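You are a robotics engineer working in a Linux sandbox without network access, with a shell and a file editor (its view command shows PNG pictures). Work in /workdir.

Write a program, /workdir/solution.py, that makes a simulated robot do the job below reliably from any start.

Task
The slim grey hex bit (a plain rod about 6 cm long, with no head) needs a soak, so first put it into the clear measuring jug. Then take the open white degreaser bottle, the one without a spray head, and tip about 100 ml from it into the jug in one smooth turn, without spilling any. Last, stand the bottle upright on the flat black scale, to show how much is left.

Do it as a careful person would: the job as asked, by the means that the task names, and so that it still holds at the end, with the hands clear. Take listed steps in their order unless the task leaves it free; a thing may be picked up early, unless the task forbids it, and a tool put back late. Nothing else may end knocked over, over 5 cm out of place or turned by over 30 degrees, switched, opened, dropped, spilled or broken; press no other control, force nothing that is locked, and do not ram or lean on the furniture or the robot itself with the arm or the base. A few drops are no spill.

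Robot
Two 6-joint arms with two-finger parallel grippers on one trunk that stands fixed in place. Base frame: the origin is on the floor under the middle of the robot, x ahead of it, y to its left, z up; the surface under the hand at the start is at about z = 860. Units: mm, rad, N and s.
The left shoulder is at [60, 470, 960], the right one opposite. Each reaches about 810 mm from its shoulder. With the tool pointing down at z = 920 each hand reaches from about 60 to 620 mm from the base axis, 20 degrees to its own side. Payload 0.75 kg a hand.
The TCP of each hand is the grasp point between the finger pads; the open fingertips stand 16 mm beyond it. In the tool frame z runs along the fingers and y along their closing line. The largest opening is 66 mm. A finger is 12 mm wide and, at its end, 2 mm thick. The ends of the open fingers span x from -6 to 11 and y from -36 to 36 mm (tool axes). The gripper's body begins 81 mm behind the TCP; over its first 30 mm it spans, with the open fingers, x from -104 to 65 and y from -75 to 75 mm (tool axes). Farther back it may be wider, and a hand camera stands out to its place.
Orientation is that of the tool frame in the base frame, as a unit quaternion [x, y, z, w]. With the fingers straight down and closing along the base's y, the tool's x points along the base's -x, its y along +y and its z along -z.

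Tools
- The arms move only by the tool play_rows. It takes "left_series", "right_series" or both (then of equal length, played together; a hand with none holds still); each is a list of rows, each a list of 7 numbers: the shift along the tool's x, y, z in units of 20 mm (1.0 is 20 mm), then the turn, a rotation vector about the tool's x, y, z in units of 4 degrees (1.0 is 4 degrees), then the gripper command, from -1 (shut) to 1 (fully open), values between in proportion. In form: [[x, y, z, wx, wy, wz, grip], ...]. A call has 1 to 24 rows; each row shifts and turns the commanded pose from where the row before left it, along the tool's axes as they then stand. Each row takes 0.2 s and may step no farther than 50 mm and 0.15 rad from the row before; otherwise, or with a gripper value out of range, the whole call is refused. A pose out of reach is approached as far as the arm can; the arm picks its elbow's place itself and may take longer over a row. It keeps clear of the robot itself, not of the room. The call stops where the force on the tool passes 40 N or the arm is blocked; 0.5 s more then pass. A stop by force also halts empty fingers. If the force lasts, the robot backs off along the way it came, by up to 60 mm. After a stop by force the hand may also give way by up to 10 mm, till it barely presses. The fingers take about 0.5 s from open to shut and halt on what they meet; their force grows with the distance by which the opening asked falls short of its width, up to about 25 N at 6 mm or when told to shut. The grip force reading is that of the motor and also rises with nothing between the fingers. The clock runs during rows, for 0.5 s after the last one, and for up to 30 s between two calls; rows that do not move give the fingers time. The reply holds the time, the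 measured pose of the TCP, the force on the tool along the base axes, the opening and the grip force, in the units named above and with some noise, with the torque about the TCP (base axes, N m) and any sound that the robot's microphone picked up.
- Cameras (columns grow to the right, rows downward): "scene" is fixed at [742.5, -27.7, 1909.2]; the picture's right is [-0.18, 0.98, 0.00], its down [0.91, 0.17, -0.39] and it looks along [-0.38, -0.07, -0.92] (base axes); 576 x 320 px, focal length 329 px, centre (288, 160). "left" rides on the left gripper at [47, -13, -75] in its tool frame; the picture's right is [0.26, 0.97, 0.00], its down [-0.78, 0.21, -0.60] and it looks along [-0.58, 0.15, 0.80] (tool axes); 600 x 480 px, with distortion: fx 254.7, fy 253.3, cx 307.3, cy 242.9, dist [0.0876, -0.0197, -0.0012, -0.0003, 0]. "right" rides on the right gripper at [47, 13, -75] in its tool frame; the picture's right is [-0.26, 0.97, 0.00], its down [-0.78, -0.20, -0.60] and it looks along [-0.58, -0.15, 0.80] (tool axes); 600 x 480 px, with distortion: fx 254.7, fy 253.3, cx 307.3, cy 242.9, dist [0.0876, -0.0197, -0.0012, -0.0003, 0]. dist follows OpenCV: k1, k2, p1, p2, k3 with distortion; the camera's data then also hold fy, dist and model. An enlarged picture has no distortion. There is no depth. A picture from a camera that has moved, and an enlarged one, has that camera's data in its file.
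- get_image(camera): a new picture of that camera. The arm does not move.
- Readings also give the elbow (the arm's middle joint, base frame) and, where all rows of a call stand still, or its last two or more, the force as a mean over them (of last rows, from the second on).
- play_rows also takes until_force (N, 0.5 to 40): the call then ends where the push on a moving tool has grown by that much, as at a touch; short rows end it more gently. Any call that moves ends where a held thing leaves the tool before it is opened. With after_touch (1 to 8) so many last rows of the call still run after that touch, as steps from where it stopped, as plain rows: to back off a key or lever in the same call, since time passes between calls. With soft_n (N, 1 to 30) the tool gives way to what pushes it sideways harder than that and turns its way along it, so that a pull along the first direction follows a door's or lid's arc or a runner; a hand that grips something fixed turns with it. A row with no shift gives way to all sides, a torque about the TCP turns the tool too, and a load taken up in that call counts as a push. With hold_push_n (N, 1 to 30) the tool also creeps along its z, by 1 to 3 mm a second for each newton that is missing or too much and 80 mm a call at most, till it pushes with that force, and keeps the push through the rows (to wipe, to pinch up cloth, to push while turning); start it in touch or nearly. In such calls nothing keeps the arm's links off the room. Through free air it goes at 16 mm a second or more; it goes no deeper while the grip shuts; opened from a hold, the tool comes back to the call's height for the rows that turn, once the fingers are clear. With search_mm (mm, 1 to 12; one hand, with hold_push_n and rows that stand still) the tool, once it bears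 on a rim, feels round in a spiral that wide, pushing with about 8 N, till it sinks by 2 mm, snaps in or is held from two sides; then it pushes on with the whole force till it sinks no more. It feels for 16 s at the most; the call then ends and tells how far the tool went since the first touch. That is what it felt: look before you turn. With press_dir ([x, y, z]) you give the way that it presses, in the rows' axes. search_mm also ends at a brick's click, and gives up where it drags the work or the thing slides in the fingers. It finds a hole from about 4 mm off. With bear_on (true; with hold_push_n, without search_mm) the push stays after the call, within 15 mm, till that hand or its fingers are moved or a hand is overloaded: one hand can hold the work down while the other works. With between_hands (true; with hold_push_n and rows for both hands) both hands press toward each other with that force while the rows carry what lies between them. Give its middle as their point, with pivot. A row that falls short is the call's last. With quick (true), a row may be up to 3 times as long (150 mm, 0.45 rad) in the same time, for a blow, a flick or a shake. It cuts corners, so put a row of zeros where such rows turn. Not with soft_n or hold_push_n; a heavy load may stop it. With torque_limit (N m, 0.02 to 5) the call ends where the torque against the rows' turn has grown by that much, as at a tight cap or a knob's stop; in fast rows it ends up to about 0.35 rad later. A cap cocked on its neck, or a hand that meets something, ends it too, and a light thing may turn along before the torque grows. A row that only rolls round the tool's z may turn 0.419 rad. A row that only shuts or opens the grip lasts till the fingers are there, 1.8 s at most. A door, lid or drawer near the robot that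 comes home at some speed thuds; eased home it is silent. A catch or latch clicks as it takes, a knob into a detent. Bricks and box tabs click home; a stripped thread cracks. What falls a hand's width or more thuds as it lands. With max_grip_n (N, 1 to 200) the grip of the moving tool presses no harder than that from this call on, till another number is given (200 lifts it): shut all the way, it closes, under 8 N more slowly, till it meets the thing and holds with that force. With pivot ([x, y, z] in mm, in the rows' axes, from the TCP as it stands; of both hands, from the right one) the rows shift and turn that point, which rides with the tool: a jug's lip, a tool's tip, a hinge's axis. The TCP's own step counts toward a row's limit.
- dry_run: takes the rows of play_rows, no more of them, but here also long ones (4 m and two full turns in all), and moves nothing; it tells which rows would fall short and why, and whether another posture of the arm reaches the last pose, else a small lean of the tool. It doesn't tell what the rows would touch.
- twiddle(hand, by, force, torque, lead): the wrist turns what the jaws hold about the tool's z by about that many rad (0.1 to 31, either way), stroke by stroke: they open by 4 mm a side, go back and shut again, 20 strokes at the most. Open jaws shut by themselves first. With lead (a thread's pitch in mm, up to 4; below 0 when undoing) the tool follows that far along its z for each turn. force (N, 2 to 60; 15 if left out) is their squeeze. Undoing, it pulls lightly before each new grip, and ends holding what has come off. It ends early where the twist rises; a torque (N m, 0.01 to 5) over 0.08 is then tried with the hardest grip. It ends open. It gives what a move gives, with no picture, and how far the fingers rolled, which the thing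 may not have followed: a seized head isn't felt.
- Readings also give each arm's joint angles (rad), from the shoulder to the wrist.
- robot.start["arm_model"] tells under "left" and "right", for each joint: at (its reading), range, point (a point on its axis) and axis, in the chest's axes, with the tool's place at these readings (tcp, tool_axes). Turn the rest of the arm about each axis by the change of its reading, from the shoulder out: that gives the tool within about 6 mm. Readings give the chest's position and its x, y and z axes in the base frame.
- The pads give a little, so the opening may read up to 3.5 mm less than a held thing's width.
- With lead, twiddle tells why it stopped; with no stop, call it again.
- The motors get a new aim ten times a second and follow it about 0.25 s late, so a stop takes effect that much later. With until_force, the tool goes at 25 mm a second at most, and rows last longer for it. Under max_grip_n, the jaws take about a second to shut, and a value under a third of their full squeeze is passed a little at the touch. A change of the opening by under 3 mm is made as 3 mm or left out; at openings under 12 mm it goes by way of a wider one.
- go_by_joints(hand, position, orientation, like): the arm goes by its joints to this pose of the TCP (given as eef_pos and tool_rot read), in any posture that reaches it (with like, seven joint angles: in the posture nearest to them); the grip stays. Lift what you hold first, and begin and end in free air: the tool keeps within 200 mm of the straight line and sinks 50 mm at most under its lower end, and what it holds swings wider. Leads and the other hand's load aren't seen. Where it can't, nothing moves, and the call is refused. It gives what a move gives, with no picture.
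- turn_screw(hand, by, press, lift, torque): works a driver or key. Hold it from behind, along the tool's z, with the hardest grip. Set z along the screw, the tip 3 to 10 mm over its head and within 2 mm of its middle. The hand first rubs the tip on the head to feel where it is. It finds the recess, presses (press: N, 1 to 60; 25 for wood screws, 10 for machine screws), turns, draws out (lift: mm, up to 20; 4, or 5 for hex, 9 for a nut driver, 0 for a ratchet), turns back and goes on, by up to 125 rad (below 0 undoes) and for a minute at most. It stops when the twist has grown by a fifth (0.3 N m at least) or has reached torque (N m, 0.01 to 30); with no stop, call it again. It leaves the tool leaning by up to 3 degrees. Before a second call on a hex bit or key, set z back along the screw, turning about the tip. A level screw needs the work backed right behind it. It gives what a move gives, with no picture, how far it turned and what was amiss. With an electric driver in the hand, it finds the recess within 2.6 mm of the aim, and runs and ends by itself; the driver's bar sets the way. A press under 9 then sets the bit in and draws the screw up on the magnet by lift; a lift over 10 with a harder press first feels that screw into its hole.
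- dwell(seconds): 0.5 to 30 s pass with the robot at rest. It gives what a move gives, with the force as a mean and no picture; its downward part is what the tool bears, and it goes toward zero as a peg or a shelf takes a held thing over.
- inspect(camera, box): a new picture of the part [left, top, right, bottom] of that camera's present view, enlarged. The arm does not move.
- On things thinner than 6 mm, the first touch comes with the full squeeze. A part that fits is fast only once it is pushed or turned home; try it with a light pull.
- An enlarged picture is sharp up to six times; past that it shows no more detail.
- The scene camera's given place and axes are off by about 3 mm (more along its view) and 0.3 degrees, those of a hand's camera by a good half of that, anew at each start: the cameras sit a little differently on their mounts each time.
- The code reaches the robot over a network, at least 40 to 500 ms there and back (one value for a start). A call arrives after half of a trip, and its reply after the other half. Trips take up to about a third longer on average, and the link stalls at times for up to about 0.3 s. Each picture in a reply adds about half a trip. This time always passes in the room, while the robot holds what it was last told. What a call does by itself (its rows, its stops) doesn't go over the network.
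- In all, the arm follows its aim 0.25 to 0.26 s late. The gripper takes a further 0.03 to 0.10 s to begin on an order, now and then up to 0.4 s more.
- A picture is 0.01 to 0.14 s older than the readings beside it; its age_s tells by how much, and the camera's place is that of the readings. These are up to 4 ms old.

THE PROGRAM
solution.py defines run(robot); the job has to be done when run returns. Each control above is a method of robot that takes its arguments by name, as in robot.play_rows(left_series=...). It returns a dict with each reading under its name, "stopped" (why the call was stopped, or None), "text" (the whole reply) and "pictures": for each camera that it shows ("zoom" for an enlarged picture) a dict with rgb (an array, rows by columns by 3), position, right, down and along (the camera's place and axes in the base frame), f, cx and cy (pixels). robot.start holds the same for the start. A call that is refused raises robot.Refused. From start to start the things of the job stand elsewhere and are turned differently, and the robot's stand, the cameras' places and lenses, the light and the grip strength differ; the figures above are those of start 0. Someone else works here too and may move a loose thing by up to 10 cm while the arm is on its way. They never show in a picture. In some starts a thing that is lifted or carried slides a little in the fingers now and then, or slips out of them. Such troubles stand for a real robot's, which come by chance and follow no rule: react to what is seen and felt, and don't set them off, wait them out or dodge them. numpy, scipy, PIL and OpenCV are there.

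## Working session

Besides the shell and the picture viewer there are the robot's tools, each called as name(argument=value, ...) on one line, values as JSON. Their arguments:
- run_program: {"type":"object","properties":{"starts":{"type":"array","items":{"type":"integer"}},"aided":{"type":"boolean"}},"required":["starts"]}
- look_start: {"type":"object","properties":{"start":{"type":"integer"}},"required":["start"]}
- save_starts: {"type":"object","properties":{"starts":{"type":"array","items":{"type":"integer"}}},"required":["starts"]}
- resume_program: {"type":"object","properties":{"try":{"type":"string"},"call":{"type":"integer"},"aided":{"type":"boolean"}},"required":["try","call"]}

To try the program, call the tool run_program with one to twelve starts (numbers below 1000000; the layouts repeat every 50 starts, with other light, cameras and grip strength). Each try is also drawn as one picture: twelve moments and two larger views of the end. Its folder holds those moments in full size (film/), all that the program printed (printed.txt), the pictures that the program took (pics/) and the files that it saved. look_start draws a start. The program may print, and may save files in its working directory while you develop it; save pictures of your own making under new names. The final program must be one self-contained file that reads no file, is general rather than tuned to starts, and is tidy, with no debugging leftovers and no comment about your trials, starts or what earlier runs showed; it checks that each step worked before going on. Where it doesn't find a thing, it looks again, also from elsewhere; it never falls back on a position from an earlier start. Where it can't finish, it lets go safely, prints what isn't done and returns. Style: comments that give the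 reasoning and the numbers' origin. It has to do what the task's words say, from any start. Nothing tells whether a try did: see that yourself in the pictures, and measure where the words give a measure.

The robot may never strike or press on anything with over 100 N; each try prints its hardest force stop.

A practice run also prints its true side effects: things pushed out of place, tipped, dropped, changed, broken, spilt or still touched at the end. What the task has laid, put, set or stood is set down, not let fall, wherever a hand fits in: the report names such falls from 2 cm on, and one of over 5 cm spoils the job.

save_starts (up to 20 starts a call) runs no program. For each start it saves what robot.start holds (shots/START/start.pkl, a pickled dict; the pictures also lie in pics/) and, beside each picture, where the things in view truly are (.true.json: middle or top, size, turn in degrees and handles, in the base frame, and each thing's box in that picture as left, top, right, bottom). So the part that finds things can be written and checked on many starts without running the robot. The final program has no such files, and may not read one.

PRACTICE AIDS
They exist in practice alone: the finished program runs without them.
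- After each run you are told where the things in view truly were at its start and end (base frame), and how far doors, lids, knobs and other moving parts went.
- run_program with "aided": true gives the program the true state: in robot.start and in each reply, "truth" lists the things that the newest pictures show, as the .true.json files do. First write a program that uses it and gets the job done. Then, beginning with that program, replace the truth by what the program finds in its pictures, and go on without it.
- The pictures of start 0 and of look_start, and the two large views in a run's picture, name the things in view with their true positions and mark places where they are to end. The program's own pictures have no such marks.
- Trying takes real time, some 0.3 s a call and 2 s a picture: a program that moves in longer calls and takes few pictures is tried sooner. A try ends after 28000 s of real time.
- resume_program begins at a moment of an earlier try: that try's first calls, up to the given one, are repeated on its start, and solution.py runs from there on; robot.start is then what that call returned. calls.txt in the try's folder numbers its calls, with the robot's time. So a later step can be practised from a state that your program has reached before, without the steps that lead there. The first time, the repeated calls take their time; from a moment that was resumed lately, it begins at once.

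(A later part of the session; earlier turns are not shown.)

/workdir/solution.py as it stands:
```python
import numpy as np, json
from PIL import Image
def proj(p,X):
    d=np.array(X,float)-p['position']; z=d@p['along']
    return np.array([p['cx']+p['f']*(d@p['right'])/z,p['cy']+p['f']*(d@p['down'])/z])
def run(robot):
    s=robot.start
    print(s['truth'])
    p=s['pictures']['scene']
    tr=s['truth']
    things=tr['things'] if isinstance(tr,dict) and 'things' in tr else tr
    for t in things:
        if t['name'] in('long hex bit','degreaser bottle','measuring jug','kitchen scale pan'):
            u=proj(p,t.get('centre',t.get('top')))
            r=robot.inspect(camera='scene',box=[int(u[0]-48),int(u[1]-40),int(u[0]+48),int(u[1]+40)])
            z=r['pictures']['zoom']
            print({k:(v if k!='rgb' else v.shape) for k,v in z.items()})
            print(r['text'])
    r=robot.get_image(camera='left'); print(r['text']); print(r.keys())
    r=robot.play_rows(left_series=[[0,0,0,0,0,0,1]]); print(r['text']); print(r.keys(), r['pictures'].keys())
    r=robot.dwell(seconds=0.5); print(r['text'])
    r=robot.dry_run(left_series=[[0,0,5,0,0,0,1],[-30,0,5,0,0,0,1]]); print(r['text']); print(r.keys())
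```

```bash
cd /workdir; ls -R runs/003_start1; cat runs/003_start1/calls.txt; head -c 5000 runs/003_start1/printed.txt; python3 -c "
from PIL import Image
import glob
fs=sorted(glob.glob('runs/003_start1/pics/*zoom*.png'))
W=Image.new('RGB',(576*2,320*2))
for i,f in enumerate(fs): W.paste(Image.open(f),(576*(i%2),320*(i//2)))
W.resize((1728,960),Image.LANCZOS).save('pics/m.png')
"
```

```text
runs/003_start1:
calls.txt
film
film.png
pics
printed.txt
solution.py

runs/003_start1/film:
00_0s.png
01_0s.png
02_0s.png
03_5s.png
04_5s.png
05_5s.png
06_5s.png
07_5s.png
08_5s.png
09_5s.png
10_5s.png
11_5s.png

runs/003_start1/pics:
000_left.json
000_left.png
000_right.json
000_right.png
000_scene.json
000_scene.png
001_zoom.json
001_zoom.png
002_zoom.json
002_zoom.png
003_zoom.json
003_zoom.png
004_zoom.json
004_zoom.png
005_left.json
005_left.png
1 0.2 s inspect
2 0.7 s inspect
3 1.2 s inspect
4 1.7 s inspect
5 2.2 s get_image
6 3.4 s play_rows
7 4.8 s dwell
8 5.1 s dry_run
[{'name': 'long hex bit', 'centre': [356.0, -50.0, 865.0], 'size': [11.0, 10.0, 60.0], 'yaw': -90.0, 'tilt': 90, 'foot_top_z': [860.0, 870.0]}, {'name': 'jug', 'top': [352.0, 129.0, 864.0], 'size': [72.0, 72.0], 'yaw': -35.0}, {'name': 'degreaser bottle', 'centre': [384.0, -130.0, 954.0], 'size': [70.0, 70.0, 188.0], 'yaw': 57.0, 'tilt': 0, 'foot_top_z': [860.0, 1048.0]}, {'name': 'measuring jug', 'centre': [364.0, 121.0, 932.0], 'size': [173.0, 120.0, 145.0], 'yaw': -35.0, 'tilt': 0, 'foot_top_z': [860.0, 1005.0], 'handles': [[430.0, 75.0, 940.0]]}, {'name': 'kitchen scale pan', 'top': [638.0, 50.0, 878.0], 'size': [146.0, 140.0], 'yaw': -90.0}, {'name': 'stem bolt', 'centre': [599.0, 433.0, 905.0], 'moves': 'turns', 'axis': [0.0, 0.0, -1.0], 'pivot': [599.0, 433.0, 900.0], 'now': 0.0, 'shut_open': [-720.0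, 760.0]}, {'name': 'paint brush', 'centre': [555.0, -560.0, 868.0], 'size': [185.0, 31.0, 17.0], 'yaw': -86.0, 'tilt': 0, 'foot_top_z': [860.0, 877.0], 'handles': [[551.0, -505.0, 868.0]]}, {'name': 'handlebar stem', 'centre': [586.0, 494.0, 880.0], 'size': [140.0, 40.0, 40.0], 'yaw': -78.0, 'tilt': 0, 'foot_top_z': [860.0, 900.0]}, {'name': 'brake lever', 'centre': [538.0, 323.0, 868.0], 'size': [67.0, 35.0, 16.0], 'yaw': -165.0, 'tilt': 1, 'foot_top_z': [860.0, 877.0]}, {'name': 'grease tin', 'centre': [585.0, -360.0, 871.0], 'size': [85.0, 85.0, 22.0], 'yaw': -90.0, 'tilt': 0, 'foot_top_z': [860.0, 882.0]}, {'name': 'brake lever arm', 'centre': [524.0, 257.0, 867.0], 'moves': 'turns', 'axis': [0.01, -0.02, 1.0], 'pivot': [514.0, 305.0, 868.0], 'now': -0.0, 'shut_open': [0.0, 32.0]}, {'name': 'sponge', 'centre': [350.0, 800.0, 876.0], 'corners': [[380.0, 755.0, 863.0], [380.0, 845.0, 863.0], [320.0, 845.0, 863.0], [320.0, 755.0, 889.0]], 'top_z': 892.0}, {'name': 'rag drawer', 'centre': [441.0, -510.0, 734.0], 'handles': [[242.0, -510.0, 745.0]], 'moves': 'slides', 'axis': [-1.0, 0.0, 0.0], 'now': 0.0, 'shut_open': [0.0, 340.0]}]
{'position': array([  37.3,   34.2, 1970.7]), 'right': array([-0.0934, -0.9956,  0.    ]), 'down': array([-0.9252,  0.0868, -0.3695]), 'along': array([ 0.3679, -0.0345, -0.9292]), 'f': 1668.3, 'cx': 212.0, 'cy': 8.0, 'age_s': 0.039, 'rgb': (320, 576, 3)}
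4.00 times; it has an f, cx and cy of its own
{'position': array([  37.3,   34.2, 1970.7]), 'right': array([-0.0934, -0.9956,  0.    ]), 'down': array([-0.9252,  0.0868, -0.3695]), 'along': array([ 0.3679, -0.0345, -0.9292]), 'f': 1668.3, 'cx': 88.0, 'cy': 100.0, 'age_s': 0.041, 'rgb': (320, 576, 3)}
4.00 times; it has an f, cx and cy of its own
{'position': array([  37.3,   34.2, 1970.7]), 'right': array([-0.0934, -0.9956,  0.    ]), 'down': array([-0.9252,  0.0868, -0.3695]), 'along': array([ 0.3679, -0.0345, -0.9292]), 'f': 1668.3, 'cx': 472.0, 'cy': 24.0, 'age_s': 0.041, 'rgb': (320, 576, 3)}
4.00 times; it has an f, cx and cy of its own
{'position': array([  37.3,   34.2, 1970.7]), 'right': array([-0.0934, -0.9956,  0.    ]), 'down': array([-0.9252,  0.0868, -0.3695]), 'along': array([ 0.3679, -0.0345, -0.9292]), 'f': 1668.3, 'cx': 388.0, 'cy': 364.0, 'age_s': 0.033, 'rgb': (320, 576, 3)}
4.00 times; it has an f, cx and cy of its own
taken
dict_keys(['stopped', 'text', 'taken', 'truth', 'pictures'])
t: 3.4
left_eef_pos: [300.1, 469.9, 1158.5]
left_tool_rot: [-0.001, 1.0, 0.001, -0.003]
left_force: [-0.6, -1.1, -1.4]
left_mean force: [0.01, -0.55, -0.88]
left_moment: [0.03, -0.27, 0.06]
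left_finger_gap: 66.1
left_grasp_force: 0.1
left_joint angles: [0.002, -0.337, 0.0, 1.585, -0.002, 1.901, 0.002]
left_elbow: [17.2, 469.8, 1263.0]
right_eef_pos: [300.9, -469.7, 1158.0]
right_tool_rot: [0.001, 1.0, 0.001, -0.003]
right_force: [-0.3, -0.5, -1.2]
right_mean force: [-0.64, -0.46, -0.61]
right_moment: [0.05, -0.22, 0.02]
right_finger_gap: 66.1
right_grasp_force: 0.0
right_joint angles: [0.0, -0.335, 0.0, 1.583, 0.002, 1.901, 0.002]
right_elbow: [17.9, -470.0, 1262.9]
left joints allow a turn about the tool's z of: [2.967, -2.967]
chest position: [0.2, -0.1, 960.0]
chest axes: [[1.0, 0.0, 0.0], [0.0, 1.0, 0.0], [0.0, 0.0, 1.0]]
dict_keys(['stopped', 'text', 't', 'left_eef_pos', 'left_tool_rot', 'left_force', 'left_mean force', 'left_moment', 'left_finger_gap', 'left_grasp_force', 'left_joint angles', 'left_elbow', 'right_eef_pos', 'right_tool_rot', 'right_force', 'right_mean force', 'right_moment', 'right_finger_gap', 'right_grasp_force', 'right_joint angles', 'right_elbow', "left joints allow a turn about the tool's z of", 'chest position', 'chest axes', 'truth', 'pictures']) dict_keys([])
t: 4.8
left_eef_pos: [300.0, 469.9, 1158.5]
left_tool_rot: [-0.001, 1.0, 0.001, -0.003]
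left_force: [-0.7, -0.5, -0.9]
left_mean force: [0.05, -0.68, -0.72]
left_moment: [0.01, -0.21, 0.07]
left_finger_gap: 66.1
left_grasp_force: 0.0
left_joint angles: [0.002, -0.337, 0.0, 1.585, -0.002, 1.901, 0.002]
left_elbow: [17.2, 469.8, 1263.0]
right_eef_pos: [300.9, -469.7, 1158.0]
right_tool_rot: [0.001, 1.0, 0.0, -0.003]
right_force: [-0.1, -0.4, -0
```

View /workdir/pics/m.png

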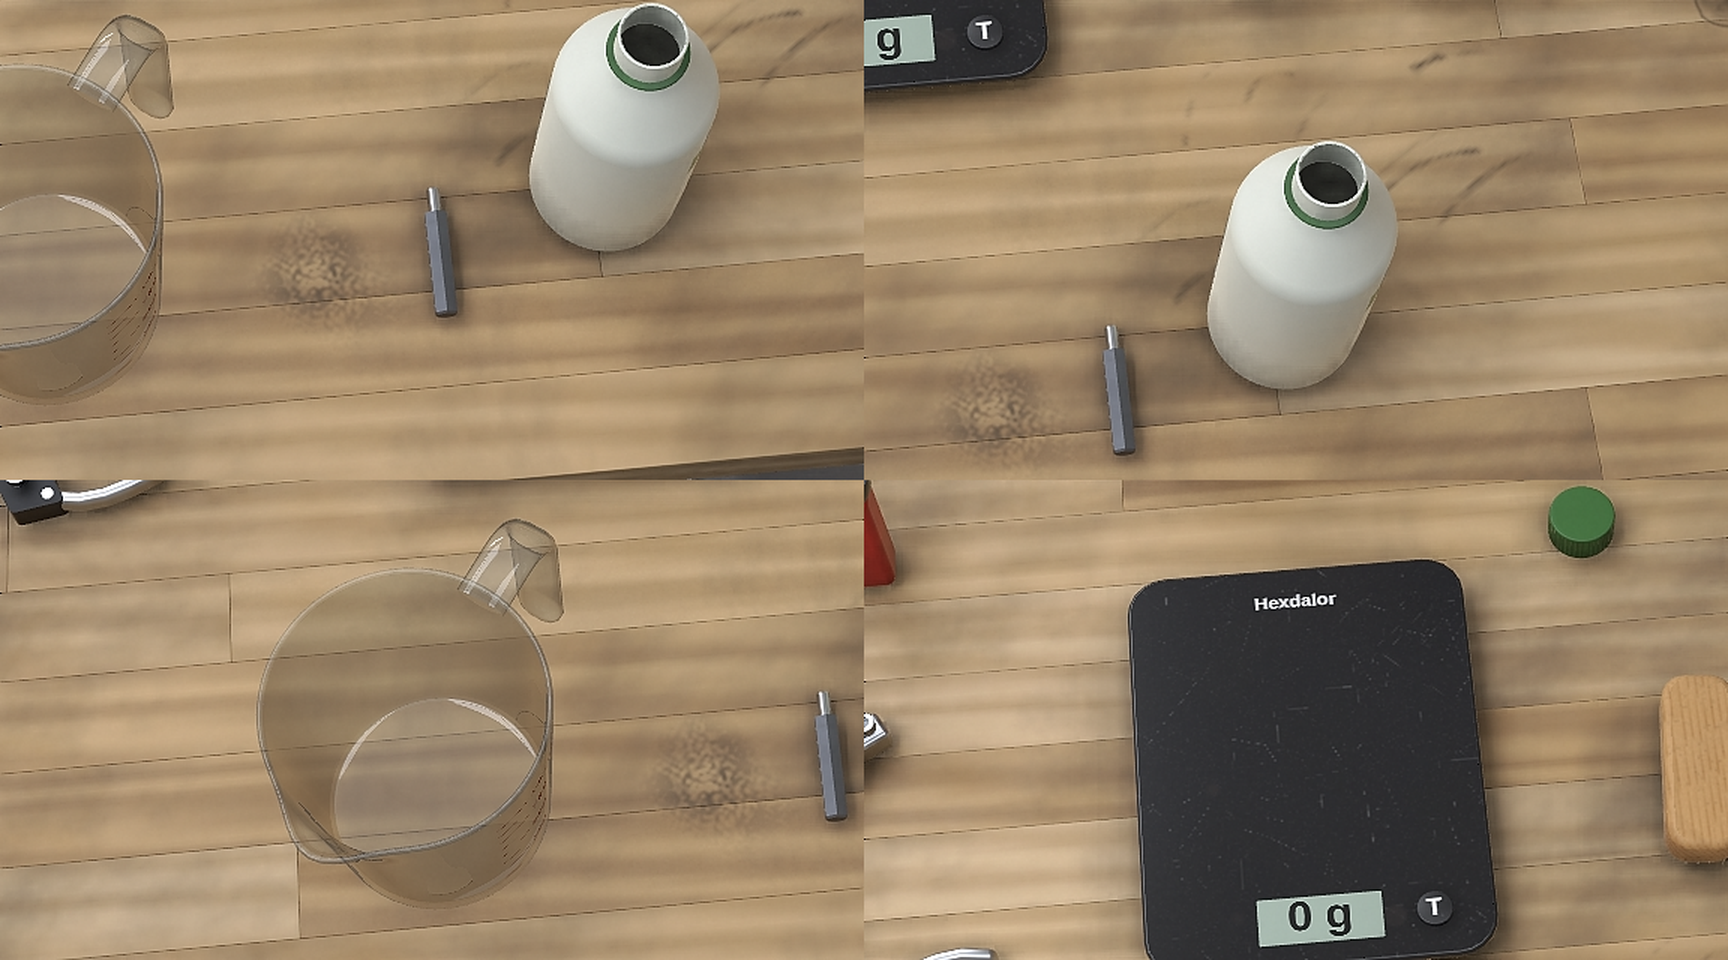

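View /workdir/runs/003_start1/film.png

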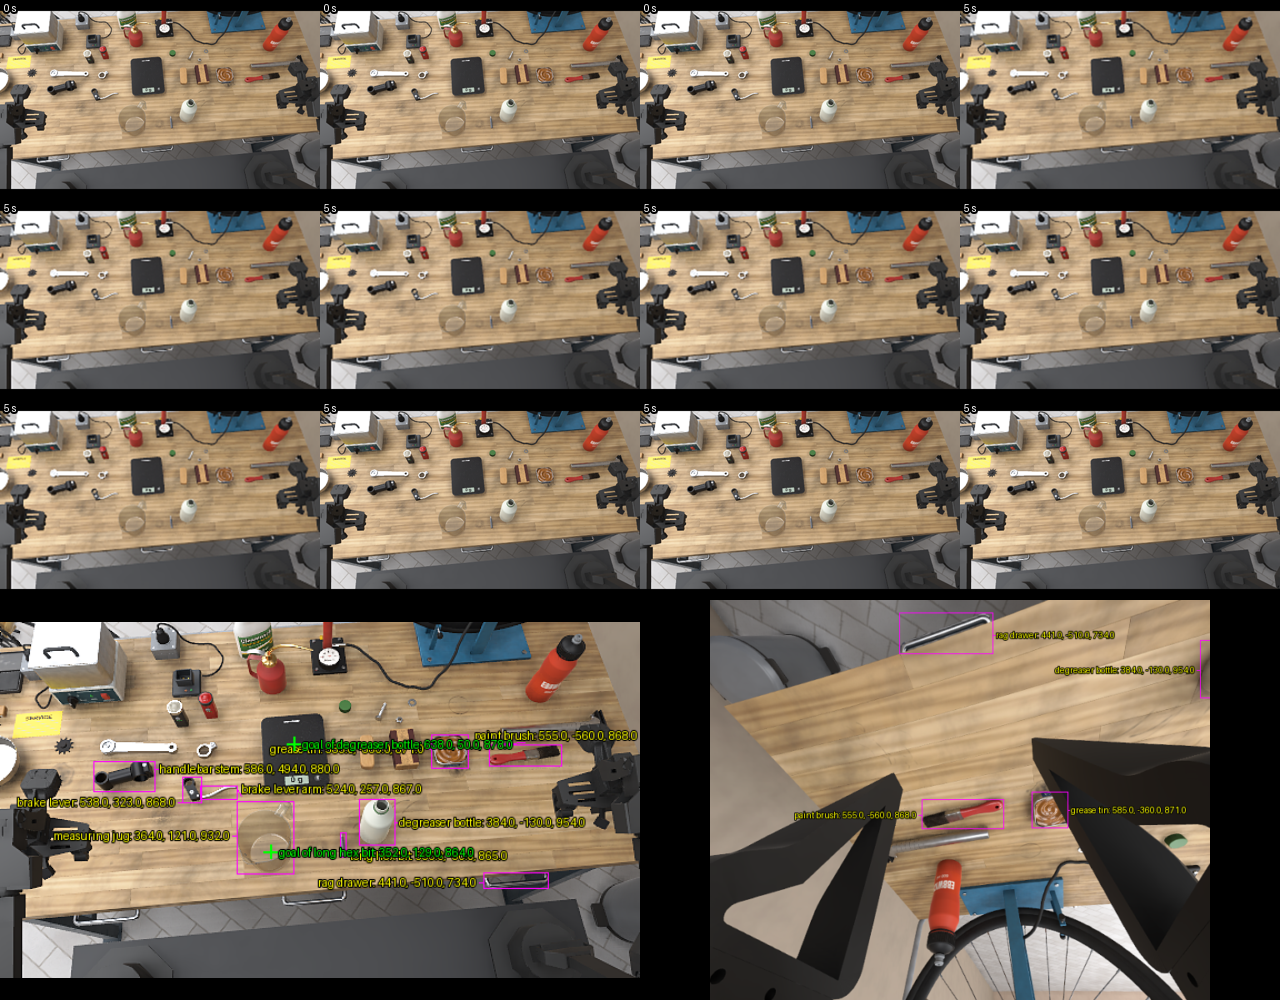

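```bash
mkdir -p /workdir/dev; cd /workdir/dev; cat > lib0.py <<'E'
import numpy as np, json, time, math
import cv2
from PIL import Image
from scipy.spatial.transform import Rotation as Rot
np.set_printoptions(precision=2,suppress=True,linewidth=160)
def unit(v):
    v=np.asarray(v,float); return v/np.linalg.norm(v)
def rv(v): return Rot.from_rotvec(np.asarray(v,float)).as_matrix()
def logR(R): return Rot.from_matrix(R).as_rotvec()
def proj(p,X):
    d=np.array(X,float)-p['position']; z=d@p['along']
    x=(d@p['right'])/z; y=(d@p['down'])/z
    if 'dist' in p:
        k1,k2,p1,p2,k3=p['dist']; r2=x*x+y*y; g=1+k1*r2+k2*r2*r2
        x,y=x*g+2*p1*x*y+p2*(r2+2*x*x), y*g+p1*(r2+2*y*y)+2*p2*x*y
    return np.stack([p['cx']+p['f']*x,p['cy']+p.get('fy',p['f'])*y],-1)
def toolR(az,pitch,roll=0.):
    """az heading of tool z, pitch below horizontal (90=down), roll about z; degrees"""
    az,pitch,roll=np.radians([az,pitch,roll])
    z=np.array([np.cos(az)*np.cos(pitch),np.sin(az)*np.cos(pitch),-np.sin(pitch)])
    y=np.array([-np.sin(az),np.cos(az),0]); x=np.cross(y,z)
    return np.c_[x,y,z]@rv([0,0,roll])
class Arm:
    def __init__(s,robot,side):
        s.r=robot; s.side=side; s.last=robot.start; s.p,s.R=s.read(robot.start); s.g=1.
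        s.sh=np.array([60,470 if side=='left' else -470,960.])
    def read(s,r=None):
        r=r or s.last
        return np.array(r[s.side+'_eef_pos'],float),Rot.from_quat(r[s.side+'_tool_rot']).as_matrix()
    def play(s,poses,g=None,**kw):
        if g is not None: s.g=g
        for i in range(0,len(poses),24):
            rows=[]
            for p,R in poses[i:i+24]:
                rows.append([*map(float,s.R.T@(p-s.p)/20),*map(float,np.degrees(logR(s.R.T@R))/4),s.g]); s.p,s.R=np.array(p,float),R
            s.last=s.r.play_rows(**{s.side+'_series':rows},**kw)
            if s.last['stopped']: print('STOPPED',s.last['stopped']); break
        s.show(); return s.last
    def show(s):
        p,R=s.read(); L=s.last; k=s.side+'_'
        print('t',L['t'],s.side,'cmd',s.p,'err',p-s.p,'rerr',np.degrees(logR(R@s.R.T)),'F',L[k+'force'],L.get(k+'mean force'),'M',L[k+'moment'],'gap',L[k+'finger_gap'],L[k+'grasp_force'],'q',L[k+'joint angles'],list(L['pictures']))
    def move(s,p,R=None,step=30,rstep=6.5,g=None,hold=0,**kw):
        p=np.array(p,float); R=s.R if R is None else R
        w=logR(s.R.T@R); n=max(1,int(np.ceil(max(np.linalg.norm(p-s.p)/step,np.degrees(np.linalg.norm(w))/rstep))))
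        P=[(s.p+(p-s.p)*k/n,s.R@rv(w*k/n)) for k in range(1,n+1)]
        return s.play(P+[P[-1]]*hold,g,**kw)
    def grip(s,g,n=3,**kw): return s.play([(s.p,s.R)]*n,g,**kw)
    def az(s,p): return np.degrees(np.arctan2(p[1]-s.sh[1],p[0]-s.sh[0]))
def thing(r,name):
    for t in r['truth']:
        if t['name']==name: return t
def zoom(robot,cam,pic,X,half):
    u=proj(pic,X); h,w=pic['rgb'].shape[:2]; hy=half*h/w
    b=[int(max(0,u[0]-half)),int(max(0,u[1]-hy)),int(min(w,u[0]+half)),int(min(h,u[1]+hy))]
    return robot.inspect(camera=cam,box=b)['pictures']['zoom']
def snap(robot,cam): return robot.get_image(camera=cam)['pictures'][cam]
E
cat > mont.py <<'E'
import sys,glob
from PIL import Image, ImageDraw
def mont(fs,cols,out='/workdir/pics/m.png',scale=1.0):
    ims=[Image.open(f).convert('RGB') if isinstance(f,str) else Image.fromarray(f) for f in fs]
    w=max(i.width for i in ims); h=max(i.height for i in ims)
    W=Image.new('RGB',(w*cols,h*((len(ims)+cols-1)//cols)))
    for i,im in enumerate(ims):
        if isinstance(fs[i],str): ImageDraw.Draw(im).text((3,3),fs[i].split('/')[-1][:-4],fill=(255,0,255))
        W.paste(im,(w*(i%cols),h*(i//cols)))
    if scale!=1: W=W.resize((int(W.width*scale),int(W.height*scale)),Image.LANCZOS)
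    W.save(out)
if __name__=='__main__':
    mont(sys.argv[3:],int(sys.argv[1]),scale=float(sys.argv[2]))
E
cat > e1.py <<'E'
def run(robot):
    B=np.array(thing(robot.start,'degreaser bottle')['centre']); top=np.array([B[0],B[1],1048.])
    a=Arm(robot,'right'); az=a.az(B); u=np.array([np.cos(np.radians(az)),np.sin(np.radians(az)),0])
    a.move(top-100*u+[0,0,150],toolR(az,90)); print(a.last['text'])
    a.grip(1);a.grip(1)
    # camera straight above the mouth
    cam=np.array([47,13,-75.])
    for pitch,h,off in[(120,130,0),(120,80,0),(120,60,10),(120,60,25),(120,50,40)]:
        R=toolR(az,pitch)
        a.move(top+[0,0,h+30]-R@cam,R)
        a.move(top+[0,0,h]-off*u*0+off*np.array([-u[1],u[0],0])-R@cam,R,step=10)
        p=snap(robot,'right'); zoom(robot,'right',p,top,100)
    a.move(a.p+[0,0,100])
    R=toolR(az,20); a.move(top-110*u+[0,0,100],R)
    a.move(top-110*u+[0,0,-60],R)
    p=snap(robot,'right'); zoom(robot,'right',p,top-[0,0,30],100)
    p=snap(robot,'scene'); zoom(robot,'scene',p,a.p,100)
E
cat lib0.py e1.py > ../solution.py
```

```text
(no output)
```

run_program(starts=[1], aided=true)

```text
start 1: the program ran to its end; ended at 35 s after 30 calls; force stops 0; side effects: none; picture: runs/004_start1/film.png
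truly, at the start (base frame, mm): long hex bit middle [356.0, -50.0, 865.0], turned -90.0 degrees; jug top [352.0, 129.0, 864.0], turned -35.0 degrees; degreaser bottle middle [384.0, -130.0, 954.0], turned 57.0 degrees; measuring jug middle [364.0, 121.0, 932.0], turned -35.0 degrees; kitchen scale pan top [638.0, 50.0, 878.0], turned -90.0 degrees; stem bolt middle [599.0, 433.0, 905.0], turned to 0.0 degrees (shut -720.0, open 760.0); paint brush middle [555.0, -560.0, 868.0], turned -86.0 degrees; handlebar stem middle [586.0, 494.0, 880.0], turned -78.0 degrees; brake lever middle [538.0, 323.0, 868.0], turned -165.0 degrees; grease tin middle [585.0, -360.0, 871.0], turned -90.0 degrees; brake lever arm middle [524.0, 257.0, 867.0], turned to -0.0 degrees (shut 0.0, open 32.0); sponge middle [350.0, 800.0, 876.0]; rag drawer middle [441.0, -510.0, 734.0], slid to 0.0 (shut 0.0, open 340.0)
truly, at the end (base frame, mm): long hex bit middle [356.0, -50.0, 865.0], turned -90.0 degrees; jug top [352.0, 129.0, 864.0], turned -35.0 degrees; degreaser bottle middle [384.0, -130.0, 954.0], turned 57.0 degrees; measuring jug middle [364.0, 121.0, 932.0], turned -35.0 degrees; kitchen scale pan top [638.0, 50.0, 878.0], turned -90.0 degrees; cleaning brush middle [595.0, -140.0, 877.0], turned -5.0 degrees; kitchen scale tare button middle [534.0, -5.0, 879.0], slid to -0.0 (shut 0.0, open 2.0); sanding block middle [600.0, -240.0, 875.0], turned 0.0 degrees; grease tin middle [585.0, -360.0, 871.0], turned -90.0 degrees; stem bolt middle [599.0, 433.0, 905.0], turned to 0.0 degrees (shut -720.0, open 760.0); handlebar stem middle [586.0, 494.0, 880.0], turned -78.0 degrees; brake lever middle [538.0, 323.0, 868.0], turned -165.0 degrees; tube drawer middle [441.0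, 30.0, 734.0], slid to 0.0 (shut 0.0, open 340.0); brake lever arm middle [524.0, 257.0, 867.0], turned to -0.0 degrees (shut 0.0, open 32.0); sponge middle [350.0, 800.0, 876.0]; rag drawer middle [441.0, -510.0, 734.0], slid to 0.0 (shut 0.0, open 340.0)
truly, parts that move: stem bolt turns from -720 (shut) to 760 (open) degrees: 0 at the start, 0 to 0 on the way, 0 at the end; brake lever arm turns from 0 (shut) to 32 (open) degrees: -0 at the start, -0 to -0 on the way, -0 at the end; rag drawer slides from 0 (shut) to 340 (open) mm: 0 at the start, 0 to 0 on the way, 0 at the end; kitchen scale tare button slides from 0 (shut) to 2 (open) mm: -0 at the start, -0 to -0 on the way, -0 at the end; tube drawer slides from 0 (shut) to 340 (open) mm: 0 at the start, 0 to 0 on the way, 0 at the end; brake lever screw turns from -720 (shut) to 760 (open) degrees: 0 at the start, 0 to 0 on the way, 0 at the end
 395.62 -136.65 1089.55] err [-59.12 -44.65  69.75] rerr [ 17.75 -17.68  -0.15] F [1.4, 2.9, 8.3] None M [-0.36, 0.28, -0.08] gap 66.1 0.0 q [0.812, 0.304, 0.0, 0.819, -0.009, 2.105, 0.0] []
t 10.2 right cmd [ 395.62 -136.65 1069.55] err [-53.22 -39.55  71.05] rerr [ 17.77 -17.66  -0.04] F [2.8, 2.8, 8.0] None M [-0.33, 0.25, -0.04] gap 66.1 0.1 q [0.81, 0.304, 0.0, 0.887, -0.009, 2.039, 0.0] []
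t 11.6 right cmd [ 395.62 -136.65 1039.55] err [-44.72 -30.55  73.15] rerr [ 17.77 -17.66  -0.04] F [0.8, 1.0, 6.6] None M [-0.4, 0.27, 0.04] gap 66.1 0.0 q [0.81, 0.314, 0.0, 0.969, -0.009, 1.944, 0.0] []
t 13.7 right cmd [ 395.62 -136.65 1049.55] err [-46.52 -32.25  64.65] rerr [ 17.33 -17.23  -0.05] F [-9.4, -10.3, -11.3] None M [0.28, -0.34, 0.0] gap 66.1 0.1 q [0.81, 0.316, 0.0, 0.963, -0.009, 1.962, 0.0] []
t 15.3 right cmd [ 388.38 -129.75 1019.55] err [-37.88 -25.65  74.65] rerr [ 17.77 -17.66  -0.04] F [2.7, 1.2, 7.8] None M [-0.42, 0.27, 0.01] gap 66.1 0.1 q [0.829, 0.332, 0.0, 1.009, -0.007, 1.89, 0.019] []
t 17.6 right cmd [ 395.62 -136.65 1049.55] err [-44.52 -30.75  56.65] rerr [ 16.61 -16.41  -0.03] F [-2.7, -2.1, -8.5] None M [0.33, -0.26, 0.0] gap 66.1 0.1 q [0.808, 0.333, 0.0, 0.967, -0.007, 1.96, -0.002] []
t 19.2 right cmd [ 377.52 -119.4  1019.55] err [-36.42 -25.7   76.25] rerr [ 17.66 -17.71  -0.02] F [1.7, 1.9, 7.0] None M [-0.42, 0.23, 0.01] gap 66.1 0.1 q [0.86, 0.339, 0.0, 0.991, -0.005, 1.899, 0.051] []
t 21.6 right cmd [ 395.62 -136.65 1039.55] err [-42.62 -26.75  59.65] rerr [ 16.76 -16.47  -0.04] F [-3.4, -4.3, -8.9] None M [0.4, -0.25, 0.02] gap 66.1 0.1 q [0.81, 0.34, 0.0, 0.979, -0.005, 1.937, 0.002] []
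t 23.5 right cmd [ 366.66 -109.05 1009.55] err [-34.56 -23.35  77.25] rerr [ 17.66 -17.71  -0.02] F [2.6, 2.9, 6.9] None M [-0.42, 0.24, -0.02] gap 66.1 0.0 q [0.894, 0.349, 0.0, 1.007, -0.002, 1.874, 0.086] []
t 26.2 right cmd [ 366.66 -109.05 1109.55] err [-62.86 -46.25  52.55] rerr [ 16.37 -16.76  -0.02] F [-1.1, -2.9, -8.6] None M [0.28, -0.3, 0.03] gap 66.1 0.0 q [0.913, 0.332, 0.0, 0.768, -0.002, 2.159, 0.105] []
t 30.5 right cmd [ 308.11 -209.63 1148.  ] err [-69.51 -53.67  11.9 ] rerr [ 17.77 -17.21   0.37] F [3.7, 7.3, 4.9] None M [-0.03, 0.09, 0.09] gap 66.1 0.1 q [0.974, -1.019, 0.0, 2.67, -2.365, 0.227, 2.36] []
t 32.6 right cmd [ 308.11 -209.63  988.  ] err [-22.81  -7.47  30.7 ] rerr [ 16.11 -18.82   0.4 ] F [-4.7, -2.6, 5.6] None M [-0.25, 0.23, -0.08] gap 66.1 0.0 q [0.89, -0.209, 0.0, 2.85, -3.056, 1.152, 3.054] []
```

```bash
cd /workdir; head -c 3000 runs/004_start1/printed.txt; ls runs/004_start1/pics; python3 dev/mont.py 4 0.75 runs/004_start1/pics/0{01,02,03,04,05,06,07,08,11,12,13,14}*.png
```

```text
t 2.7 right cmd [ 315.01 -202.39 1198.  ] err [ 0.39 -0.91 -2.8 ] rerr [-0.29 -0.5  -0.33] F [-10.2, -11.5, -15.5] None M [0.23, -0.35, -0.02] gap 66.1 0.1 q [0.812, 0.168, 0.0, 0.883, -0.01, 2.091, 0.002] []
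t: 2.7
left_eef_pos: [300.1, 469.9, 1158.5]
left_tool_rot: [-0.001, 1.0, 0.001, -0.003]
left_force: [-0.6, -1.1, -1.4]
left_moment: [0.06, -0.27, 0.05]
left_finger_gap: 66.1
left_grasp_force: 0.1
left_joint angles: [0.002, -0.337, 0.0, 1.585, -0.002, 1.901, 0.002]
left_elbow: [17.2, 469.8, 1263.0]
right_eef_pos: [315.4, -203.3, 1195.2]
right_tool_rot: [-0.391, 0.92, -0.004, 0.003]
right_force: [-10.2, -11.5, -15.5]
right_moment: [0.23, -0.35, -0.02]
right_finger_gap: 66.1
right_grasp_force: 0.1
right_joint angles: [0.812, 0.168, 0.0, 0.883, -0.01, 2.091, 0.002]
right_elbow: [135.0, -391.0, 1246.0]
right joints allow a turn about the tool's z of: [2.967, -2.967]
chest position: [0.2, -0.1, 960.0]
chest axes: [[1.0, 0.0, 0.0], [0.0, 1.0, 0.0], [0.0, 0.0, 1.0]]
t 4.2 right cmd [ 315.01 -202.39 1198.  ] err [ 0.79 -0.21 -2.3 ] rerr [-0.29 -0.5  -0.22] F [-9.8, -11.0, -15.5] [-10.41, -12.14, -15.75] M [0.31, -0.36, -0.05] gap 66.1 0.1 q [0.813, 0.171, 0.0, 0.876, -0.01, 2.093, 0.002] []
t 5.6 right cmd [ 315.01 -202.39 1198.  ] err [ 0.79 -0.11 -2.2 ] rerr [-0.18 -0.45 -0.22] F [-9.2, -10.4, -13.2] [-9.59, -10.87, -13.64] M [0.24, -0.33, -0.03] gap 66.1 0.1 q [0.813, 0.171, 0.0, 0.874, -0.01, 2.093, 0.002] []
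t 6.7 right cmd [ 395.62 -136.65 1119.55] err [-69.12 -55.05  63.15] rerr [ 17.77 -17.66  -0.04] F [-13.9, -13.0, -16.3] None M [0.24, -0.29, -0.04] gap 66.1 0.1 q [0.812, 0.297, 0.0, 0.744, -0.01, 2.19, 0.0] []
t 8.1 right cmd [ 395.62 -136.65 1089.55] err [-59.12 -44.65  69.75] rerr [ 17.75 -17.68  -0.15] F [1.4, 2.9, 8.3] None M [-0.36, 0.28, -0.08] gap 66.1 0.0 q [0.812, 0.304, 0.0, 0.819, -0.009, 2.105, 0.0] []
t 10.2 right cmd [ 395.62 -136.65 1069.55] err [-53.22 -39.55  71.05] rerr [ 17.77 -17.66  -0.04] F [2.8, 2.8, 8.0] None M [-0.33, 0.25, -0.04] gap 66.1 0.1 q [0.81, 0.304, 0.0, 0.887, -0.009, 2.039, 0.0] []
t 11.6 right cmd [ 395.62 -136.65 1039.55] err [-44.72 -30.55  73.15] rerr [ 17.77 -17.66  -0.04] F [0.8, 1.0, 6.6] None M [-0.4, 0.27, 0.04] gap 66.1 0.0 q [0.81, 0.314, 0.0, 0.969, -0.009, 1.944, 0.0] []
t 13.7 right cmd [ 395.62 -136.65 1049.55] err [-46.52 -32.25  64.65] rerr [ 17.33 -17.23  -0.05] F [-9.4, -10.3, -11.3] None M [0.28, -0.34, 0.0] gap 66.1 0.1 q [0.81, 0.316, 0.0, 0.963, -0.009, 1.962, 0.0] []
t 15.3 right cmd [ 388.38 -129.75 1019.55] err [-37.88 -25.65  74.65] rerr [ 17.77 -17.66  -0.04] F [2.7, 1.2, 7.8] None M [-0.42, 0.27, 0.01] gap 66.1 0.1 q [0.829, 0.332, 0.0, 1.009, -0.007, 1.89, 0.019] []
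t 17.6 right cmd [ 395.62 -136.65 1049.55] err [-44.52 -30.75  56.65] rerr [ 16.61 -16.41  -0.03] F [-2.7, -2.1, -8.5] None M [0.33, -0.26, 0.0] gap 66.1 0.1 q [0.808, 0.333, 0.0, 0.967, -0.007, 1.96, -0.002] []
t 19.2 right cmd [ 377.52 -119.4  1019.55] err [-36.42 -25.7   76.25] rerr [ 17.66 -17.71  -0.02] F [000_left.json
000_left.png
000_right.json
000_right.png
000_scene.json
000_scene.png
007_right.json
007_right.png
008_zoom.json
008_zoom.png
012_right.json
012_right.png
013_zoom.json
013_zoom.png
016_right.json
016_right.png
017_zoom.json
017_zoom.png
021_right.json
021_right.png
022_zoom.json
022_zoom.png
026_right.json
026_right.png
027_zoom.json
027_zoom.png
032_right.json
032_right.png
033_zoom.json
033_zoom.png
034_scene.json
034_scene.png
035_zoom.json
035_zoom.pngTraceback (most recent call last):
  File "/workdir/dev/mont.py", line 13, in <module>
    mont(sys.argv[3:],int(sys.argv[1]),scale=float(sys.argv[2]))
    ~~~~^^^^^^^^^^^^^^^^^^^^^^^^^^^^^^^^^^^^^^^^^^^^^^^^^^^^^^^^
  File "/workdir/dev/mont.py", line 4, in mont
    ims=[Image.open(f).convert('RGB') if isinstance(f,str) else Image.fromarray(f) for f in fs]
         ~~~~~~~~~~^^^
    fp = builtins.open(filename, "rb")
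FileNotFoundError: [Errno 2] No such file or directory: 'runs/004_start1/pics/001*.png'
```

View /workdir/pics/m.png

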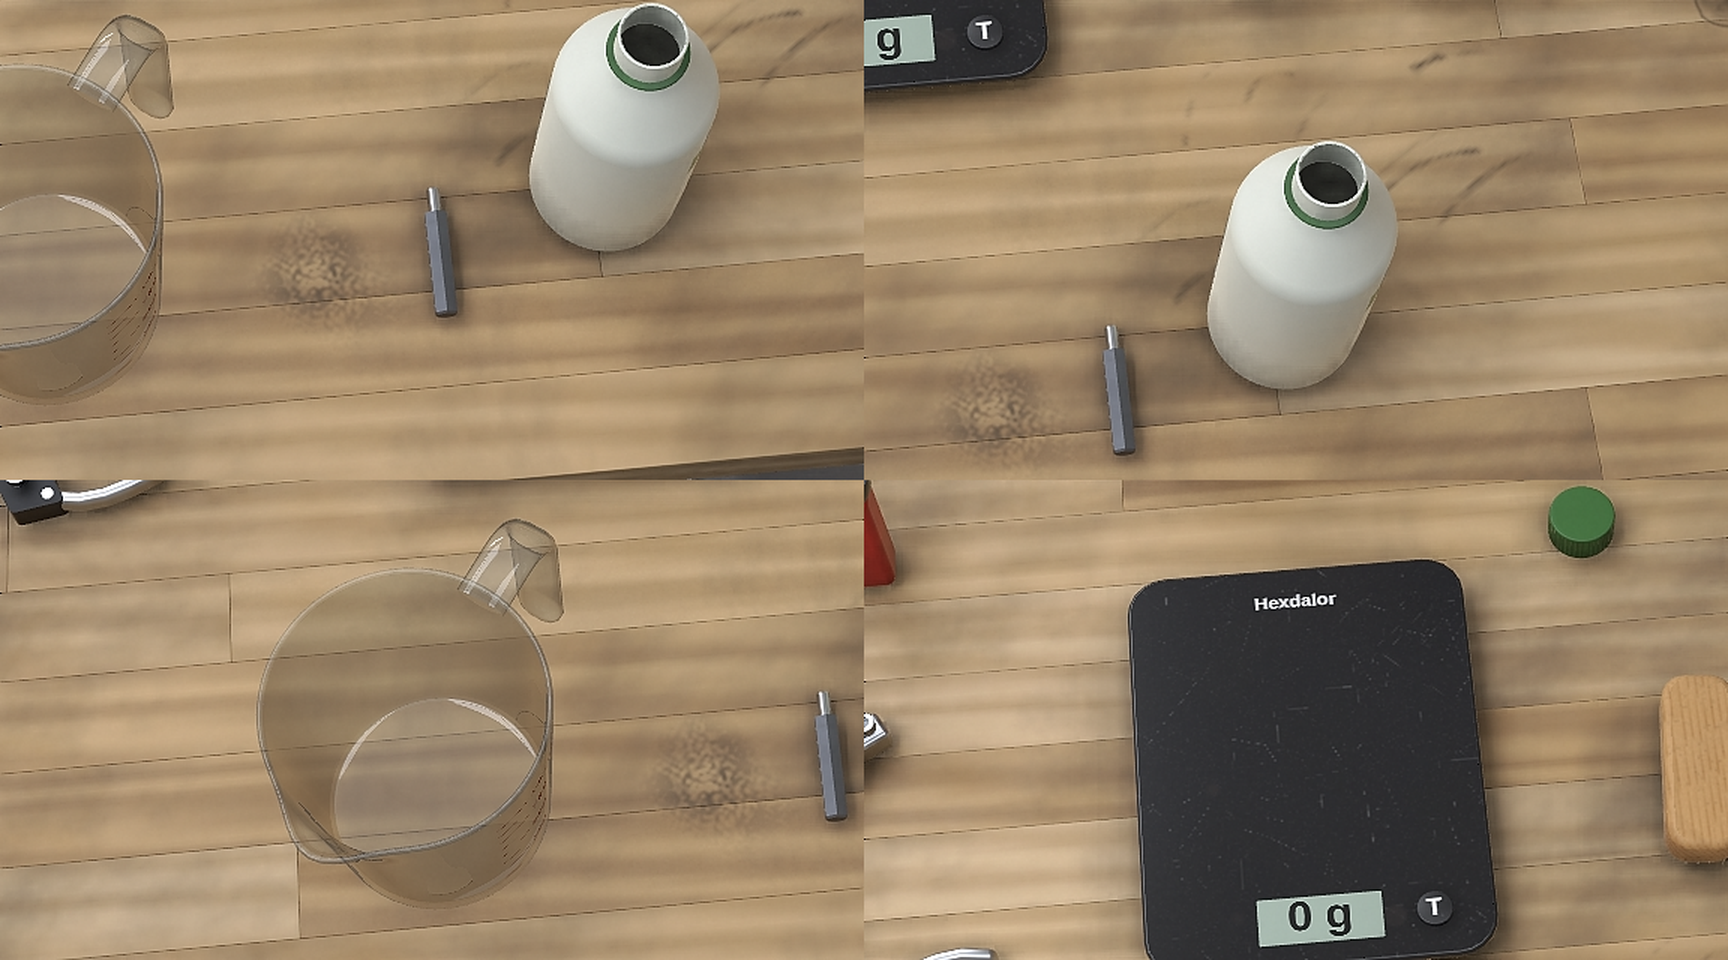

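```bash
cd /workdir; python3 dev/mont.py 3 0.9 runs/004_start1/pics/0{07,08,21,22,26,27,32,33,35}*.png
```

```text
(no output)
```

View /workdir/pics/m.png

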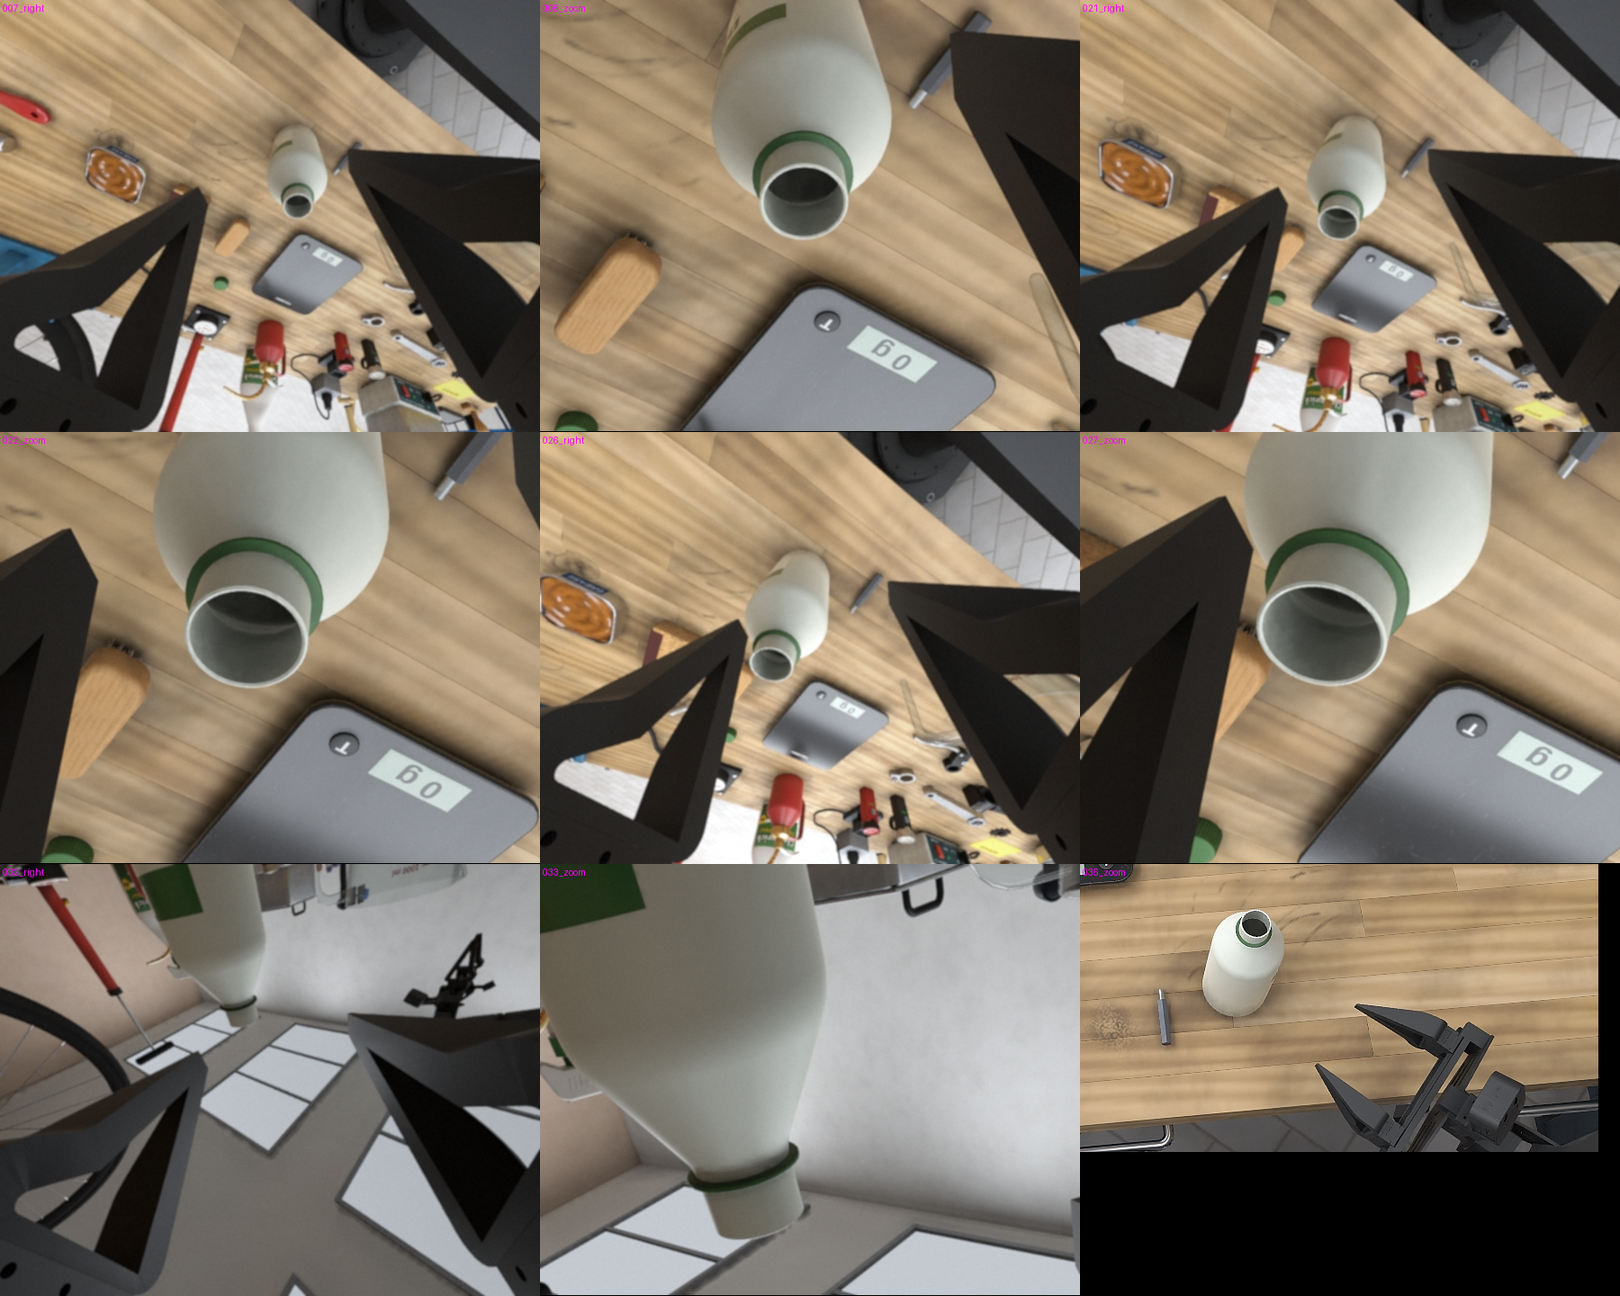

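```bash
cd /workdir/dev; cat >> lib0.py <<'E'
def Rz(a): return rv([0,0,a])
def Ry(a): return rv([0,a,0])
LIM=np.array([[-3.05,3.05],[-1.815,1.2217],[0.035,3.106],[-3.054,3.054],[-1.8326,2.199],[-3.054,3.054]])
def fk(sh,q):
    A=Rz(q[0]); w=sh+A@(Ry(q[1])@[60,0,300]+Ry(q[1]+q[2])@[0,0,300])
    R=A@Ry(q[1]+q[2])@Rz(q[3])@Ry(q[4])@Rz(q[5]); return w+200*R[:,2],R
def ik(sh,p,R):
    w=p-200*R[:,2]-sh; r=np.hypot(w[0],w[1]); d=np.hypot(r,w[2]); L1=305.94;L2=300.
    if d>L1+L2 or d<60: return []
    q0=np.arctan2(w[1],w[0]); a=np.arccos((L1*L1+d*d-L2*L2)/(2*L1*d)); b=np.arccos((L2*L2+d*d-L1*L1)/(2*L2*d))
    t=np.arctan2(r,w[2]); q1=t-a-np.arctan2(60,300); f=t+b; M=(Rz(q0)@Ry(f)).T@R
    out=[]
    for s in(1,-1):
        q4=s*np.arccos(np.clip(M[2,2],-1,1)); q3=np.arctan2(s*M[1,2],s*M[0,2]); q5=np.arctan2(s*M[2,1],-s*M[2,0])
        out.append(np.array([q0,q1,f-q1,q3,q4,q5]))
    return out
def okq(q,m=0.03): return bool(np.all(q>LIM[:,0]+m) and np.all(q<LIM[:,1]-m))
def readq(r,side):
    q=np.array(r[side+'_joint angles'])[[0,1,3,4,5,6]]
    return q*([-1,1,1,-1,1,-1] if side=='left' else 1)
E
cat > t.py <<'E'
exec(open('lib0.py').read())
import pickle
for s in(0,1,14):
  d=pickle.load(open(f'../shots/{s}/start.pkl','rb'))
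  for side,y in(('left',470),('right',-470)):
    sh=np.array([60,y,960.]); q=readq(d,side); p,R=fk(sh,q); Rm=Rot.from_quat(d[side+'_tool_rot']).as_matrix()
    print(p-d[side+'_eef_pos'],np.degrees(logR(R@Rm.T)),q,ik(sh,p,R)[0])
E
python3 t.py
cat > e1.py <<'E'
def run(robot):
    B=np.array(thing(robot.start,'degreaser bottle')['centre']); top=np.array([B[0],B[1],1048.])
    S=np.array(thing(robot.start,'kitchen scale pan')['top'])
    a=Arm(robot,'right'); az=a.az(B); u=np.array([np.cos(np.radians(az)),np.sin(np.radians(az)),0]); v=np.array([-u[1],u[0],0])
    cam=np.array([47,13,-75.])
    R=toolR(az,93)
    a.move(top+[0,0,140]-R@cam-40*u+[0,0,60],R)
    for h,off in[(120,0),(80,0),(60,0),(50,0),(50,10),(50,20)]:
        a.move(top+[0,0,h]+off*v-R@cam,R,step=15,hold=2)
        p=snap(robot,'right'); zoom(robot,'right',p,top,100)
    a.move(a.p+[0,0,90])
    a.move(top-100*u+[0,0,90],toolR(az,60))
    R=toolR(az,0); a.move(top-80*u+[0,0,20],R)
    a.move(top-80*u+[0,0,-10],R,hold=2)
    p=snap(robot,'right'); zoom(robot,'right',p,top-[0,0,30],100)
    a.move(top-40*u+[0,0,-10],R,hold=2)
    p=snap(robot,'right'); zoom(robot,'right',p,top-[0,0,10],150)
    p=snap(robot,'scene'); zoom(robot,'scene',p,a.p,70)
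E
cat lib0.py e1.py > ../solution.py
```

```text
[ 0.26 -0.09  0.24] [-0.13 -0.1  -0.06] [-1.04  0.22  0.73 -0.    2.19 -1.04] [-1.04  0.22  0.73 -0.    2.19 -1.04]
[ 0.15 -0.08 -0.06] [ 0.01 -0.03  0.08] [ 0.   -0.34  1.58 -0.    1.9   0.  ] [ 0.   -0.34  1.58 -0.    1.9   0.  ]
[ 0.25  0.1  -0.36] [-0.01  0.08 -0.08] [-0.   -0.34  1.58  0.    1.9  -0.  ] [-0.   -0.34  1.58  0.    1.9  -0.  ]
[0.06 0.08 0.22] [-0.01  0.08  0.04] [ 0.   -0.34  1.58  0.    1.9   0.  ] [ 0.   -0.33  1.58  0.    1.9   0.  ]
[ 0.25  0.28 -0.26] [-0.01  0.08 -0.08] [-0.   -0.34  1.58  0.    1.9   0.  ] [ 0.   -0.34  1.58  0.    1.9   0.  ]
[ 0.32  0.33 -0.73] [ 0.03  0.07 -0.  ] [1.04 0.23 0.73 0.   2.19 1.04] [ 1.04  0.23  0.73 -0.    2.19  1.04]
```

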